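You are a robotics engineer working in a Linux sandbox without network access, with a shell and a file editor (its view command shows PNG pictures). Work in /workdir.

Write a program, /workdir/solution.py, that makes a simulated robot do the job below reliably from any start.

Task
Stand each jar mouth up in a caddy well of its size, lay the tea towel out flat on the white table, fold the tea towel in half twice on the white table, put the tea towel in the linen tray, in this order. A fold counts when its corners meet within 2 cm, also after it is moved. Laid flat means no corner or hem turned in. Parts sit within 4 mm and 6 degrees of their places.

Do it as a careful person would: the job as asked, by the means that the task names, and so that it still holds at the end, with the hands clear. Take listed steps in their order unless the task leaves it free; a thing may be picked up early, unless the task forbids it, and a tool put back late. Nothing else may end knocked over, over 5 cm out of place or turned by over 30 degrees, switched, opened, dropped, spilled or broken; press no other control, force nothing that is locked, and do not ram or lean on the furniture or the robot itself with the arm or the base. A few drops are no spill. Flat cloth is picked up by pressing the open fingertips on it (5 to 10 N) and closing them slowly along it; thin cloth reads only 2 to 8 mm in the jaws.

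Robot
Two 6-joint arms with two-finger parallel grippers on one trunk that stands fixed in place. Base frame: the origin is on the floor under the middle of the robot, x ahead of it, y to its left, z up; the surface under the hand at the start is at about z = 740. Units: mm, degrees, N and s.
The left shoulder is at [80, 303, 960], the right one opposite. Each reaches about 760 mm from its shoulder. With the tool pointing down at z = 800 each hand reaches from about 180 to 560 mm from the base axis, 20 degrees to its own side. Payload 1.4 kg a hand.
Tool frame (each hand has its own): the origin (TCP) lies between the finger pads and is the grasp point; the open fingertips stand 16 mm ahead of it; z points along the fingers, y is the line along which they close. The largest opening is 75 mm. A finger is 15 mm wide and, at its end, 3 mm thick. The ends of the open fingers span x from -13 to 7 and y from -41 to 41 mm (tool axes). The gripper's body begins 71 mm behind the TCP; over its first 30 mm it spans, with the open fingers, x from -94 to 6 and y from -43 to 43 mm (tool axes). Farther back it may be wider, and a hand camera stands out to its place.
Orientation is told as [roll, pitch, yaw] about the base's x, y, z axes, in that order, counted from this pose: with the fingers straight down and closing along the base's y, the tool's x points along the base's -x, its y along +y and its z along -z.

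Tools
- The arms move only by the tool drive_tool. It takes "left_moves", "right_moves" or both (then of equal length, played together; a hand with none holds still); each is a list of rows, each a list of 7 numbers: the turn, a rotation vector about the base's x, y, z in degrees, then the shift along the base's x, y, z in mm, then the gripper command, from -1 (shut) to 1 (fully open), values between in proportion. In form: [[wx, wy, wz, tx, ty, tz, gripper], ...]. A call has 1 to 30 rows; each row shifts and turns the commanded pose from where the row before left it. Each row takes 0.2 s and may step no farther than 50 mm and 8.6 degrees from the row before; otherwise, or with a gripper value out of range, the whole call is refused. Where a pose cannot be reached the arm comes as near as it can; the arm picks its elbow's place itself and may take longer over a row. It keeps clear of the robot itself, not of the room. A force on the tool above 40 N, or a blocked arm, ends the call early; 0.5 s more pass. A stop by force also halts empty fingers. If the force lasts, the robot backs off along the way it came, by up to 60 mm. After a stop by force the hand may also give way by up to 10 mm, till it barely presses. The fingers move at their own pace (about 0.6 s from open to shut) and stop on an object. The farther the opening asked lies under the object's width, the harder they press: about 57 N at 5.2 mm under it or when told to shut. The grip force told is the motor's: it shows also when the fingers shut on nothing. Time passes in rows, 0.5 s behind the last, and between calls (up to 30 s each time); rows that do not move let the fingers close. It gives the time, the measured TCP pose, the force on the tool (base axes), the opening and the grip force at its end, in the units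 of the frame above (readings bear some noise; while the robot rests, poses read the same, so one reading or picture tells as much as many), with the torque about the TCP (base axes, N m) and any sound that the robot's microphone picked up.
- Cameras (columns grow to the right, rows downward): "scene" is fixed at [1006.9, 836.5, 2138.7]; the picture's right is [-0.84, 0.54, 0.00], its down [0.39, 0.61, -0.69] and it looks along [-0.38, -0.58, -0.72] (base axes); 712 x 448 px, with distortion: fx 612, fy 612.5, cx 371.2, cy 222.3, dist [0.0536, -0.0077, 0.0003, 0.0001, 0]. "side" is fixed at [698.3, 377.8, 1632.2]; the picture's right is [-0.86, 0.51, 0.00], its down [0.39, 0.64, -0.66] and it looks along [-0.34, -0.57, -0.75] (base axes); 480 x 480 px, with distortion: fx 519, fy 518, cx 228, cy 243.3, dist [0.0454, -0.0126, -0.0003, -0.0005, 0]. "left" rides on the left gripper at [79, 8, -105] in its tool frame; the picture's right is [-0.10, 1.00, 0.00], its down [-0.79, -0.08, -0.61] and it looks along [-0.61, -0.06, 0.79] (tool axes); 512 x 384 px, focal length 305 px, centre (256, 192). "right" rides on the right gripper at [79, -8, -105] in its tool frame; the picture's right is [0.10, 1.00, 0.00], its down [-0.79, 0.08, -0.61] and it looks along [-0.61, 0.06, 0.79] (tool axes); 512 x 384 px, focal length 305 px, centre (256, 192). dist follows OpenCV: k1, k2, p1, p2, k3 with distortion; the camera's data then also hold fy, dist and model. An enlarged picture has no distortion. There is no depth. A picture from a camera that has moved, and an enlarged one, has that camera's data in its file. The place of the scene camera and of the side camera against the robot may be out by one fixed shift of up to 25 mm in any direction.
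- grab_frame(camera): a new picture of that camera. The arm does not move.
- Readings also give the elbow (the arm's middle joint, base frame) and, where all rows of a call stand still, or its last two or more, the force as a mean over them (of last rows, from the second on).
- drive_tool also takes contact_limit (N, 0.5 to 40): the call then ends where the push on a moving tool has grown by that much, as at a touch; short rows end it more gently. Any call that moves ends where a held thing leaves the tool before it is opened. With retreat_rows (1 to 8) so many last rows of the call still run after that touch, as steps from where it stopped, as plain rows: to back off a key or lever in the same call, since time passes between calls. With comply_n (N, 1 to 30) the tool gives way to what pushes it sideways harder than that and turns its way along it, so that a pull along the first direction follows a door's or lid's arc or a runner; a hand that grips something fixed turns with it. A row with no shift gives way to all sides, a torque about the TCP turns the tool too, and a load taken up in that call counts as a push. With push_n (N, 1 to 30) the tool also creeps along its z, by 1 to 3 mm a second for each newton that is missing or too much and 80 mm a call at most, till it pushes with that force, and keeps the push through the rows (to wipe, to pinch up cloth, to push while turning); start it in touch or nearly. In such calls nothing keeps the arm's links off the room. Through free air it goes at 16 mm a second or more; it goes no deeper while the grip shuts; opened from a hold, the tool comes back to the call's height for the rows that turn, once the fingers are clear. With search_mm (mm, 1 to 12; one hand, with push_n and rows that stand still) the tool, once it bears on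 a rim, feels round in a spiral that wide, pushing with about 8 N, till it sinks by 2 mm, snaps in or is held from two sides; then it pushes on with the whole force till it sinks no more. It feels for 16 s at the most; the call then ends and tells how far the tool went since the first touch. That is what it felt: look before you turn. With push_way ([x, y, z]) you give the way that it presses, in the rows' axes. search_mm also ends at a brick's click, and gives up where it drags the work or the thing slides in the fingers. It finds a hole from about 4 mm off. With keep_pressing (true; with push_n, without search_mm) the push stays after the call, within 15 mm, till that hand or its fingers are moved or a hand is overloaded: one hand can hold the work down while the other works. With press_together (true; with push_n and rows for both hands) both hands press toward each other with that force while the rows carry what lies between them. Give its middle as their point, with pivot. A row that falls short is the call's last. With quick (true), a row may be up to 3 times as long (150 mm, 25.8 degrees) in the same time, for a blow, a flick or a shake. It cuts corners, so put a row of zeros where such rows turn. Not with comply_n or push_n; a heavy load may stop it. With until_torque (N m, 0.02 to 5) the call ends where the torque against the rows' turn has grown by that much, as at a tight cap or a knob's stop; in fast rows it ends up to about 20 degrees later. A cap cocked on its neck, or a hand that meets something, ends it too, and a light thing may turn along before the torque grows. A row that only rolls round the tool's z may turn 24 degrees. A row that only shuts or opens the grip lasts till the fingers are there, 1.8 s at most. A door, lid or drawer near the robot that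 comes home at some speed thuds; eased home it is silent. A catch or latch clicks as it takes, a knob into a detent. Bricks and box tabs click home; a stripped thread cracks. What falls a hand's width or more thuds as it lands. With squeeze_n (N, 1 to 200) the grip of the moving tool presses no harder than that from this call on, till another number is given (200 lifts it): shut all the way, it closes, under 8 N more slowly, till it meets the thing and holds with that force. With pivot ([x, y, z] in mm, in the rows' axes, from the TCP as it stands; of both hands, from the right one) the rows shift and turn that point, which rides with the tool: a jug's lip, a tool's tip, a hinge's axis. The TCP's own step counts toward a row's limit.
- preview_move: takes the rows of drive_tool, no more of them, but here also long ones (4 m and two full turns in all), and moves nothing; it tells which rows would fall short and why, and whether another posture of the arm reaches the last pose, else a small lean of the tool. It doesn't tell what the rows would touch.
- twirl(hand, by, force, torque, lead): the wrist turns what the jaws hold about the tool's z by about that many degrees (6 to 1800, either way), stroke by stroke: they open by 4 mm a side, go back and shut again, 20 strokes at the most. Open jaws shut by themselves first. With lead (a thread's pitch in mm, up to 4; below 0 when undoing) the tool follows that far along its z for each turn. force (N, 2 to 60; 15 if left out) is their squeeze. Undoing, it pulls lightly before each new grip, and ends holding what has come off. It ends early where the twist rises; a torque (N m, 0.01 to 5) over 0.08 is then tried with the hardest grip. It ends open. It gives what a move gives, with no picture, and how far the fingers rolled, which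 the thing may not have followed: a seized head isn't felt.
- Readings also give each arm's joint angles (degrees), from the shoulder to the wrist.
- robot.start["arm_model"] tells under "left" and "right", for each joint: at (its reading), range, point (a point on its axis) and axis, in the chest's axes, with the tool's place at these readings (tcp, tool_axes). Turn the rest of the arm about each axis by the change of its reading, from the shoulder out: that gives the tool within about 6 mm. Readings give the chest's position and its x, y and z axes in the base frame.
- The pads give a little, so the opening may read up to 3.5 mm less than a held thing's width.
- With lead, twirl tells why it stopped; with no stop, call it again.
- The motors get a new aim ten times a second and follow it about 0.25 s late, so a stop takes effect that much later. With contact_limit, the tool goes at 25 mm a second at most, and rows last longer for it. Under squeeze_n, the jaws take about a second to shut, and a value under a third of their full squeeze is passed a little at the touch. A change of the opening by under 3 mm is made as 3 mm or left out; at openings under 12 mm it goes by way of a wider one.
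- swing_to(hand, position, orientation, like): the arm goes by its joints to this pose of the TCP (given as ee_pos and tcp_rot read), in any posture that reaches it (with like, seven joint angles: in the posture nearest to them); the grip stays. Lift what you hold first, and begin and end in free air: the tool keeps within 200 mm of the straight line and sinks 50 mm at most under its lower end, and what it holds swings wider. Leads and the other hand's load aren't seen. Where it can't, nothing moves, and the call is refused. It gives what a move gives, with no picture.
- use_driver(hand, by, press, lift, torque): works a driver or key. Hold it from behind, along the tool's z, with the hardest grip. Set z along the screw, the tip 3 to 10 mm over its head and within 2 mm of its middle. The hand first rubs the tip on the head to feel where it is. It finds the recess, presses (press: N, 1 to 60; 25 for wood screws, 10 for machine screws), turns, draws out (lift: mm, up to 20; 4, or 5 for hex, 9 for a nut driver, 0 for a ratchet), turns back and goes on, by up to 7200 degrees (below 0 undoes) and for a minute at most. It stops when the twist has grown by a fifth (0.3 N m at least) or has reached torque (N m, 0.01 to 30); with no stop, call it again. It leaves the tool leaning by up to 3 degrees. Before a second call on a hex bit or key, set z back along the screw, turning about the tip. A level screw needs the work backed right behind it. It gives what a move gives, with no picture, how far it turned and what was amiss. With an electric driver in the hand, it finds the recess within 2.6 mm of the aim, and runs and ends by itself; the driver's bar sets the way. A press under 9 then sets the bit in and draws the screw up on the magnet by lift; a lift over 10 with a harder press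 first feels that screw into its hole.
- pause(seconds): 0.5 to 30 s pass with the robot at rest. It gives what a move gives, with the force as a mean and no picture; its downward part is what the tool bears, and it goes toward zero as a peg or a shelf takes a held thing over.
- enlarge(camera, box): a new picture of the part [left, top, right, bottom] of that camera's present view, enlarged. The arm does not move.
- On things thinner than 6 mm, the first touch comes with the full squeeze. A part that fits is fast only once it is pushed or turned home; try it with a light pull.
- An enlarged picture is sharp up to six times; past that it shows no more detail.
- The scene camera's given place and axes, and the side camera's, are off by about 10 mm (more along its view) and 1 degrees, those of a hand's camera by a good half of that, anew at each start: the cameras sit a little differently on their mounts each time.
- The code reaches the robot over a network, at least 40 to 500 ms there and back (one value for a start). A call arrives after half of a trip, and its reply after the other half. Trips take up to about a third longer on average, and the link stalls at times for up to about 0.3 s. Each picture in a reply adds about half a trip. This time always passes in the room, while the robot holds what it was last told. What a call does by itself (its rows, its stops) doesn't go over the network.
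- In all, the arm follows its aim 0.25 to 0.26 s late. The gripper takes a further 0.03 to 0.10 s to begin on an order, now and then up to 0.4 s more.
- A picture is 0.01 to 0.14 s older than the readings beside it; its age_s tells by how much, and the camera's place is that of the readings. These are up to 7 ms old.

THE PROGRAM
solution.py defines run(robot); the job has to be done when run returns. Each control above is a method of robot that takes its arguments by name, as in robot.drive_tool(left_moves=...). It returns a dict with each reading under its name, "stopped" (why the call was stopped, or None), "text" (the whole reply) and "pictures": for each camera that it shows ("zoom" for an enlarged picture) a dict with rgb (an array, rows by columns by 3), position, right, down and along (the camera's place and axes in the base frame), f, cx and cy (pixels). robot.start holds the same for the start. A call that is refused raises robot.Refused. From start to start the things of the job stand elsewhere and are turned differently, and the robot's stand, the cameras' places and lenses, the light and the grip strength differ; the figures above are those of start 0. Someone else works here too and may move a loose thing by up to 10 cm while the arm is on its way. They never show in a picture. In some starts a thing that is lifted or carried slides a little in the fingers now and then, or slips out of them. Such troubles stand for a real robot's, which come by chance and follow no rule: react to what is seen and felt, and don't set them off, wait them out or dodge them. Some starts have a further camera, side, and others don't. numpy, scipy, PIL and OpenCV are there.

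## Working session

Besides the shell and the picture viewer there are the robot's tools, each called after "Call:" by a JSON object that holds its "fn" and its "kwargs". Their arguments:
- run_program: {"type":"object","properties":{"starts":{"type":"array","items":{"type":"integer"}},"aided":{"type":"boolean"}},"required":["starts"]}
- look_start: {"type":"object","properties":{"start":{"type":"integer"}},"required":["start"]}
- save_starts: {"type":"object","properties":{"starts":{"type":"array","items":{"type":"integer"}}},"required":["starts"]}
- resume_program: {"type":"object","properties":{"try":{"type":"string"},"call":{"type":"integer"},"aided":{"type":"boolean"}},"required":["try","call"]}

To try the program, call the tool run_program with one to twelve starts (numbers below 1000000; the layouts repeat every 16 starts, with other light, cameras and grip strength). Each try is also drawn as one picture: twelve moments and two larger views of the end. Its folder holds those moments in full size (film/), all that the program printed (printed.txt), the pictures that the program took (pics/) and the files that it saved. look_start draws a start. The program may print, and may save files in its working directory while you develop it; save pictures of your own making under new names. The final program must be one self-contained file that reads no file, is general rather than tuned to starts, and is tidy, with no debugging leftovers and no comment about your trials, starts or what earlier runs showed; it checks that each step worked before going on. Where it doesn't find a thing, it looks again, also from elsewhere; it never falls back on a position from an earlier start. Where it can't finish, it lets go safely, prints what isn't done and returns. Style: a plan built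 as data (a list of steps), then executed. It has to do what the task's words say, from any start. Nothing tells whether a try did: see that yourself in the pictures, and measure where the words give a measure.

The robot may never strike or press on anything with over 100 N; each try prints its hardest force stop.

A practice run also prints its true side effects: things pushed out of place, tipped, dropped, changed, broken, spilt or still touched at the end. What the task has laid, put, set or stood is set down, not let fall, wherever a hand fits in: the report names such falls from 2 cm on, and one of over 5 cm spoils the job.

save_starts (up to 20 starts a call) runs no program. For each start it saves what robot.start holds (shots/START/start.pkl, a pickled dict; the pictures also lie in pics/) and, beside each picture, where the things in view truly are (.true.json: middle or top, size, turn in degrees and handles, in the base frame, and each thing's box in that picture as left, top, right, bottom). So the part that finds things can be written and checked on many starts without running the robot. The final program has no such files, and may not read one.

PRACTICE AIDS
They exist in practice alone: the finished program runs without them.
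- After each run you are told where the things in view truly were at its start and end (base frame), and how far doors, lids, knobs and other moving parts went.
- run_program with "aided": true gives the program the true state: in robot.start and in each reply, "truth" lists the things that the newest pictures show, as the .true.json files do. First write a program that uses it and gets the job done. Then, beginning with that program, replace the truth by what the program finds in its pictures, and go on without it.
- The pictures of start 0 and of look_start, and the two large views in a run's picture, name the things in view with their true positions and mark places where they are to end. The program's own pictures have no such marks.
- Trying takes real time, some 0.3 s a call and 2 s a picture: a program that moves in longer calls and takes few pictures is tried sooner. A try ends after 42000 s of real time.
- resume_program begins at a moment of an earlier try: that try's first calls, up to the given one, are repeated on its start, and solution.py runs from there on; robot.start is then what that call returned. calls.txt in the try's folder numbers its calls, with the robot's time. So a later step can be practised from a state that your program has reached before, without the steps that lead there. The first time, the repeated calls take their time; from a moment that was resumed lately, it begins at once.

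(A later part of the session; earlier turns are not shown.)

```bash
cd /workdir; diff dev/old/src_2200/72_towel_haul.py src/72_towel_haul.py | head -200; diff dev/old/src_2200/74_towel_steps.py src/74_towel_steps.py | grep -v "^---" | cut -c1-220 | head -120
```

```text
36c36
< DOUBLE_CORNER_PINCH = Pinch(opening=64, lead=32, strictness=6, within=3, drop=20, force=6, bulk=1, cant=3.2 * DEG, firmness=5)
---
> RUCK = Pinch(opening=75, lead=0, strictness=12, within=3, drop=0, depth=70, force=14, firmness=3, parting=58)
38c38
< HOOK = Pinch(opening=46, lead=0, strictness=12, within=1.5, drop=14, cant=58 * DEG, firmness=15, parting=14)
---
> HOOK = Pinch(opening=44, lead=20, strictness=12, within=1.5, drop=14, depth=20, force=2, cant=58 * DEG, firmness=15, parting=14)
41,42c41,42
< NUDGE = Pinch(opening=37, lead=0, strictness=40, within=2.5, drop=0, force=12, firmness=30)
< SCOOP = Pinch(opening=40, lead=0, strictness=12, within=5, drop=16, force=2, cant=58 * DEG, firmness=15, parting=22)
---
> NUDGE = Pinch(opening=44, lead=0, strictness=40, within=2.5, drop=0, force=12, firmness=30, parting=20)
> SCOOP = replace(HOOK, opening=40, lead=40, within=5, drop=16, depth=34, parting=22)
210,211c210,217
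<     def clamp(self, arm, posture, share):
<         """Shuts a hand that lies on its side, lowering it by a share of its opening towards the lower finger."""
---
>     def scoop(self, arm, length):
>         """Runs the lower finger of a hand that lies on its side over the table and under the cloth."""
>         pull = self.pulls[arm]
>         path = [self.posture(arm, 1, -way * heading(pull.outward[0])) for way in np.linspace(0, length, 4)[1:]]
>         self.rig.follow({arm: path}, speed=0.12, press=pull.kind.force, rest=2, sliding=True)
> 
>     def clamp(self, arm, forward):
>         """Shuts that hand, going on forward so that its upper finger comes straight down and does not rake the cloth."""
212a219
>         shift = -0.45 * arm.opening * np.sign(across[2]) * across - forward * heading(self.pulls[arm].outward[0])
214c221
<             self.rig.follow({arm: [arm.shift_tip(posture, -share * arm.opening * np.sign(across[2]) * across)]}, speed=0.15, opening=4.0)
---
>             self.rig.follow({arm: [arm.shift_tip(arm.joints, shift)]}, speed=0.15, opening=4.0)
215a223,229
>         if arm.width < self.pulls[arm].kind.bulk:
>             raise Trouble("the finger does not get under the towel")
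> 
>     def ramp(self, arm, opening):
>         """Moves the jaws slowly, and the hand not at all."""
>         with suppress(Slip):
>             self.rig.send({arm: [arm.aim] * 4}, np.linspace(arm.opening, opening, 5)[1:])
265c279
<         steps = int(np.clip(np.ceil((self.span(last) - self.span(first)) / 35), 1, last - first))
---
>         steps = int(np.clip(np.ceil((self.span(last) - self.span(first)) / 25), 1, last - first))
287c301
<     def rise(self):
---
>     def rise(self, arms):
290,291c304
<             self.rig.follow({arm: arm.shift_tip(np.tile(arm.joints, (3, 1)), np.outer([15, 40, HOVER], UP))
<                              for arm in self.arms}, speed=0.4)
---
>             self.rig.follow({arm: arm.shift_tip(np.tile(arm.joints, (3, 1)), np.outer([15, 40, HOVER], UP)) for arm in arms}, speed=0.4)
299a313,334
> class Spreading(Haul):
>     """How far the hands can part shows only in the air, so the lay is planned anew there."""
> 
>     def refitted(self, pull, last):
>         """A pull along the hand's present path, but lower if the hands are as far apart as on a long hem."""
>         track, top, floor = pull.track.copy(), pull.track[TOP, 2], pull.track[-1, 2]
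>         track[TOP + 1:] = pull.arm.tip_at(self.paths[pull.arm][last:-2 * SUBSTEPS:SUBSTEPS])
>         if self.span(last) + 2 * pull.kind.depth > (TOWEL_WIDTH + TOWEL_LENGTH) / 2:
>             track[TOP + 1:, 2] -= (track[TOP + 1:, 2] - floor) * (top - TABLE_Z - TOWEL_WIDTH) / (top - floor)
>         return replace(pull, track=track)
> 
>     def stretch(self, first, last):
>         parted = {arm: path.copy() for arm, path in self.paths.items()}
>         super().stretch(first, last)
>         anew = Haul(self.station, *(self.refitted(pull, last) for pull in self.pulls.values()))
>         if anew.cost < 1e3 and all(abs(path[last] - arm.joints).max() < 60 * DEG for arm, path in anew.paths.items()):
>             self.paths = anew.paths
>         elif self.mutual_gap < 8:
>             self.paths = parted
>             self.rig.set_jaws({self.arms[0]: CORNER_PINCH.opening})
> 
> 
301,302c336
<     """The second hand lifts a corner of the towel, so that the first can put a finger under all layers,
<     run it along the edge and shut on it there."""
---
>     """The second hand pushes the open side of the towel up into a low arch, so that the first can put a finger under all layers."""
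307,315c341,346
<         self.pinch([helper])
<         for first, last, speed in ((2, 3, 0.4), (3, 6, 0.2)):
<             self.advance(first * SUBSTEPS, last * SUBSTEPS, speed)
<             self.rig.settle({hook: self.posture(hook, last)}, within=HOOK.within, tries=3)
<         self.clamp(hook, self.posture(hook, 6), 0.3)
<         self.rig.follow({helper: self.paths[helper][6 * SUBSTEPS:-2 * SUBSTEPS]}, speed=0.3)
<         self.release([helper])
<         if hook.width < HOOK.bulk:
<             raise Trouble("the finger does not get under the towel")
---
>         self.press([hook], HOOK.force)
>         self.press([helper], RUCK.force)
>         self.ramp(helper, RUCK.parting)
>         self.scoop(hook, 32)
>         self.clamp(hook, 0)
>         self.rise([helper])
319c350
<     """Lifts the halved towel by its middle line. A pinch at its open side would take the top layer alone,
---
>     """Lifts the halved towel by its middle line. A pinch at its open side would shift the layers,
329,330c360
<         with suppress(Slip):
<             self.rig.send({arm: [arm.aim] * 5}, np.linspace(kind.opening, kind.opening / 2, 5))
---
>         self.ramp(arm, kind.opening / 2)
339,341d368
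<         self.station.park(helper)
<         self.hover([hook])
<         self.hooking.shift(hook, self.sight(hook))
342a370
>         self.shift(hook, hook.tip_at(self.hooking.posture(hook, 1)) - hook.tip_at(self.posture(hook, 1)))
352c380
<     """The hand lies on its side, runs its lower finger over the table under the second crease and draws the towel by that."""
---
>     """One hand that lies on its side draws the folded towel by its second crease."""
358,362c386,388
<         self.rig.follow({arm: self.paths[arm][SUBSTEPS:2 * SUBSTEPS + 1]}, speed=0.12, press=SCOOP.force, rest=2, sliding=True)
<         self.clamp(arm, arm.joints, 0.45)
<         if arm.width < SCOOP.bulk:
<             raise Trouble("the finger does not get under the towel")
<         self.advance(3 * SUBSTEPS, -2 * SUBSTEPS - 1, speed=0.4)
---
>         self.scoop(arm, 24)
>         self.clamp(arm, 25)
>         self.advance(2 * SUBSTEPS, -2 * SUBSTEPS - 1, speed=0.4)
376c402
<         self.rise()
---
>         self.rise(self.arms)
382a409
>         (arm,) = self.arms
384,387c411,413
<         self.press(self.arms, NUDGE.force)
<         with suppress(Slip):
<             self.rig.send({arm: [arm.aim] * 3 for arm in self.arms}, NUDGE.opening - np.linspace(0, 16, 4)[1:])
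<         self.rise()
---
>         self.press([arm], NUDGE.force)
>         self.ramp(arm, NUDGE.parting)
>         self.rise([arm])
4,5c4,5
< CREASE_ROLL, DRAG_COSTS = 14.0, {70: 0, 30: 4, -70: 22}
< TRUE_CORNER, ALIGNED = 7.5, 11.0
> CREASE_ROLL, DRAG_COSTS, SPAN_COSTS = 6.0, {70: 0, 30: 10}, {433: 0, 330: 14}
> TRUE_CORNER, ALIGNED, NOTCHED = 7.5, 9.5, 20.0
7c7
< HOOK_AHEAD = np.array([13, 13, 10, 8, 8, 8, 8, 10, 14, 18, 18])
> HOOK_AHEAD = np.array([0, 4, 8, 8, 8, 8, 8, 10, 14, 18, 18])
110,111c110
<     ahead, behind = max(0.3 * kind.drag, 0), max(0.7 * kind.drag, -60)
<     outline = rectangle_outline((front + (ahead + behind) / 2, size[0] / 2), 0, 40, None, 0).points + [(ahead - behind) / 2, 0, 0]
>     outline = rectangle_outline((front + kind.drag / 2, size[0] / 2), 0, 40, None, 0).points - [0.2 * kind.drag, 0, 0]
120c119
<             cost += 2 * working_cost(room, station.arms, [ends, ends[..., ::-1, :]]).min(axis=-1)
>             cost += working_cost(room, station.arms, [ends, ends[..., ::-1, :]]).min(axis=-1)
146c145,148
<     """Ways to hang the towel from the ends of a straight stretch of its outline, and to lay it down."""
>     """Ways to hang the towel from the ends of a straight stretch of its outline, and to lay it down.
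> 
>     Unless it shows which side of the towel that is, there is room for either.
>     """
150,151c152,155
<     size = (TOWEL_LENGTH, TOWEL_WIDTH) if norm(hem.end - hem.start) > TOWEL_WIDTH + 15 else (TOWEL_WIDTH, TOWEL_LENGTH)
<     options = lays(station, np.array(grips), outwards, unit(grips[1] - grips[0]), size, kind, size[0] - 2 * kind.depth + 25)
>     is_long = norm(hem.end - hem.start) > TOWEL_WIDTH + 15
>     is_short = not is_long and ((towel.outline - hem.start) @ left_of(along)).max() > TOWEL_WIDTH + 35
>     size = np.where([is_short, is_long], TOWEL_WIDTH, TOWEL_LENGTH)
>     options = lays(station, np.array(grips), outwards, unit(grips[1] - grips[0]), size, kind, size[0] - 2 * kind.depth + 30)
164,166c168,170
<     return [option for order in ([0, 1], [1, 0]) for option in lays(
<         station, grips[order], outwards[order], unit(grips[order[1]] - grips[order[0]]),
<         (TOWEL_LENGTH + 50, TOWEL_WIDTH), kind, TOWEL_LENGTH + 45)]
>     return [Option(option.cost + penalty, option.pulls, Spreading) for order in ([0, 1], [1, 0]) for span, penalty in SPAN_COSTS.items()
>             for option in lays(station, grips[order], outwards[order], unit(grips[order[1]] - grips[order[0]]),
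>                                (span + 5, TOWEL_WIDTH), kind, span)]
176c180
<         return hem.flaw / 8 + 8 * min(count(shunned, [end]) for end in ends) - 12 * count(wanted, ends)
>         return hem.flaw / 8 - 25 * hem.alignment + 8 * min(count(shunned, [end]) for end in ends) - 12 * count(wanted, ends)
178,179c182,183
<     hems = [hem for hem in towel.hems() if hem.alignment > 0.28 and 220 < norm(hem.end - hem.start) < 1.05 * TOWEL_LENGTH]
<     yield [replace(option, cost=option.cost + cost(hem) + penalty) for hem in hems for drag, penalty in DRAG_COSTS.items()
>     hems = [hem for hem in towel.hems() if hem.alignment > 0.3 and 160 < norm(hem.end - hem.start) < 1.05 * TOWEL_LENGTH]
>     yield [Option(option.cost + cost(hem) + penalty, option.pulls, Spreading) for hem in hems for drag, penalty in DRAG_COSTS.items()
212c216
<     track[:2, 2] = TABLE_Z + np.array([27, 35])
>     track[:2, 2] = TABLE_Z + np.array([21, 18])
218,225c222,226
<     """The pulls that bring a hook to the start of its own, from the corner that its mark counts from."""
<     corner, (along, inward) = at_height(hook.mark.corner, TABLE_Z), hook.mark.hems
<     axes, entry = np.array([along, inward, UP]), (corner - hook.track[0]) @ along + 70
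<     plough = [*[(entry, -80, 30)] * 2, (entry, -72, 3), (entry, 10, 3), (0.6 * entry, 6, 2), (0, 0, 0), (0, 0, 0)]
<     peel = [(15, 52, 0), (15, 48, 12), *[(23, 30, 55)] * 3, (21, 30, 45), (17, 36, DOUBLE_CORNER_PINCH.drop)]
<     outward = np.full(len(peel), bearing(-inward))
<     return [Pull(hook.arm, HOOK, hook.track[0] + plough @ axes, outward, 0 * UP, flips=hook.flips),
<             Pull(helper, DOUBLE_CORNER_PINCH, corner + peel @ axes, outward, 12 * UP - 10 * along, replace(hook.mark, spot=(26, 26)))]
>     """The pulls that bring a hook to the start of its own, under the arch that the helper pushes up."""
>     start, outward = hook.track[[0, 0]], hook.outward[[0, 0]]
>     spots = at_height(start + (RUCK.depth - HOOK.depth) * hook.mark.hems[1] + CREASE_ROLL * hook.mark.hems[0], CLOTH_Z + LAYER)
>     return (Pull(hook.arm, HOOK, start, outward, 0 * UP, hook.mark, hook.flips),
>             Pull(helper, RUCK, spots, outward + np.pi / 2, 0 * UP, replace(hook.mark, spot=(4 * CHECK, RUCK.depth))))
234c235
<     grips = ends + np.outer(np.array([28, 42])[order] * [1, -1], along) + CREASE_ROLL * near
>     grips = ends + np.outer(np.array([HOOK.depth, 42])[order] * [1, -1], along) + CREASE_ROLL * near
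236c237
<         for option in lays(station, grips, [near] * 2, along, size, replace(CREASE_PINCH, drag=drag), size[0] - 48, order[0]):
>         for option in lays(station, grips, [near] * 2, along, size, replace(CREASE_PINCH, drag=drag), size[0] - 40, order[0]):
248,250c249,251
<     top, pin = ledge.top, min(ledge.width - 5, 26)
<     spot = top.corner + [NUDGE.opening / 2 + 1.5 - pin, ledge.place] @ top.hems - layers * LAYER / 2 * UP
<     pull = partial(Pull, kind=replace(NUDGE, cant=1.5 * DEG * layers), track=np.array([spot] * 2), sweep=10 * UP,
>     top, pin, opening = ledge.top, min(ledge.width - 5, 26), min(NUDGE.parting + 1.3 * ledge.width, NUDGE.opening)
>     spot = top.corner + [opening / 2 + 1.5 - pin, ledge.place] @ top.hems - layers * LAYER / 2 * UP
>     pull = partial(Pull, kind=replace(NUDGE, opening=opening, cant=layers * LAYER / 2 / opening), track=np.array([spot] * 2), sweep=10 * UP,
260c261
<     start, end = edge - 35 * front, at_height(tray.middle, TRAY_FLOOR) + (oblong.half[0] - 12) * way
>     start, end = edge - SCOOP.depth * front, at_height(tray.middle, TRAY_FLOOR) + (oblong.half[0] - 22) * way
262,265c263,265
<     shares = [0, 0, 0.07, 0.15, 0.3, 0.47, 0.64, 0.79, 0.91, 1]
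<     track = curve(shares) + np.outer([19, 19, 24, 38, 47, 47, 46, 40, 30, SCOOP.drop], UP)
<     track[0] += 40 * front
<     headings, tilts = np.unwrap(bearing(curve(shares, 1))), np.array([0, 0, 0, 0, -3, -8, -14, -20, -26, -30]) * DEG
>     shares = [0, 0.07, 0.15, 0.3, 0.47, 0.64, 0.79, 0.91, 1]
>     track = curve(shares) + np.outer([19, 24, 38, 47, 47, 46, 40, 30, SCOOP.drop], UP)
>     headings, tilts = np.unwrap(bearing(curve(shares, 1))), np.array([0, 0, 0, -3, -8, -14, -20, -26, -30]) * DEG
290,291c290,291
<         spots = [(-70, 0), (55, 0), (55, 100), (-45, 140), (-110, 70), (-200, 80), (-200, -40), (-290, 80), (-290, -40)]
<         edge, crease, beside, corner, entry, *hand = np.moveaxis(placed(spots * np.array([1, -hook.side])), -2, 0)
>         spots = [(-70, 0), (55, 0), (55, 100), (-45, 80), (-110, 30), (-200, 50), (-200, -40), (-290, 50), (-290, -40)]
>         edge, crease, beside, peel, entry, *hand = np.moveaxis(placed(spots * np.array([1, -hook.side])), -2, 0)
294,295c294,295
<                      + far_cost(helper, crease, beside - crease, 545) + far_cost(helper, corner, inward, 510)
<                      + sum(reach_cost(station.room, helper, point) for point in (crease, corner)) + 3 * np.exp((30 - room_for_hand) / 20))
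>                      + far_cost(helper, crease, beside - crease, 545) + far_cost(helper, peel, inward, 510)
>                      + sum(reach_cost(station.room, helper, point) for point in (crease, peel)) + 3 * np.exp((30 - room_for_hand) / 20))
310c310
<         spokes = heading(headings) * (radius + 5 * np.sign(np.arange(len(turns))))[:, None]
>         spokes = heading(headings) * (radius + (5 + 4 * len(oblong.creases)) * np.sign(np.arange(len(turns))))[:, None]
434,435c434,435
<             corners = self.oblong.loose_corners(station.room.floor(self.oblong.middle))
<             ledges = [ledge for corner in corners for ledge in see_corner(station, corner).ledges()]
>             corners = [see_corner(station, patch) for patch in self.oblong.loose_corners(station.room.floor(self.oblong.middle))]
>             ledges = [ledge for corner in corners for ledge in corner.ledges()]
438a439,440
>             if max(corner.notch for corner in corners) > NOTCHED:
>                 break
441c443
<             elif self.is_folded(shape) and widest.width < 21:
>             elif self.is_folded(shape) and widest.width < 18:
```

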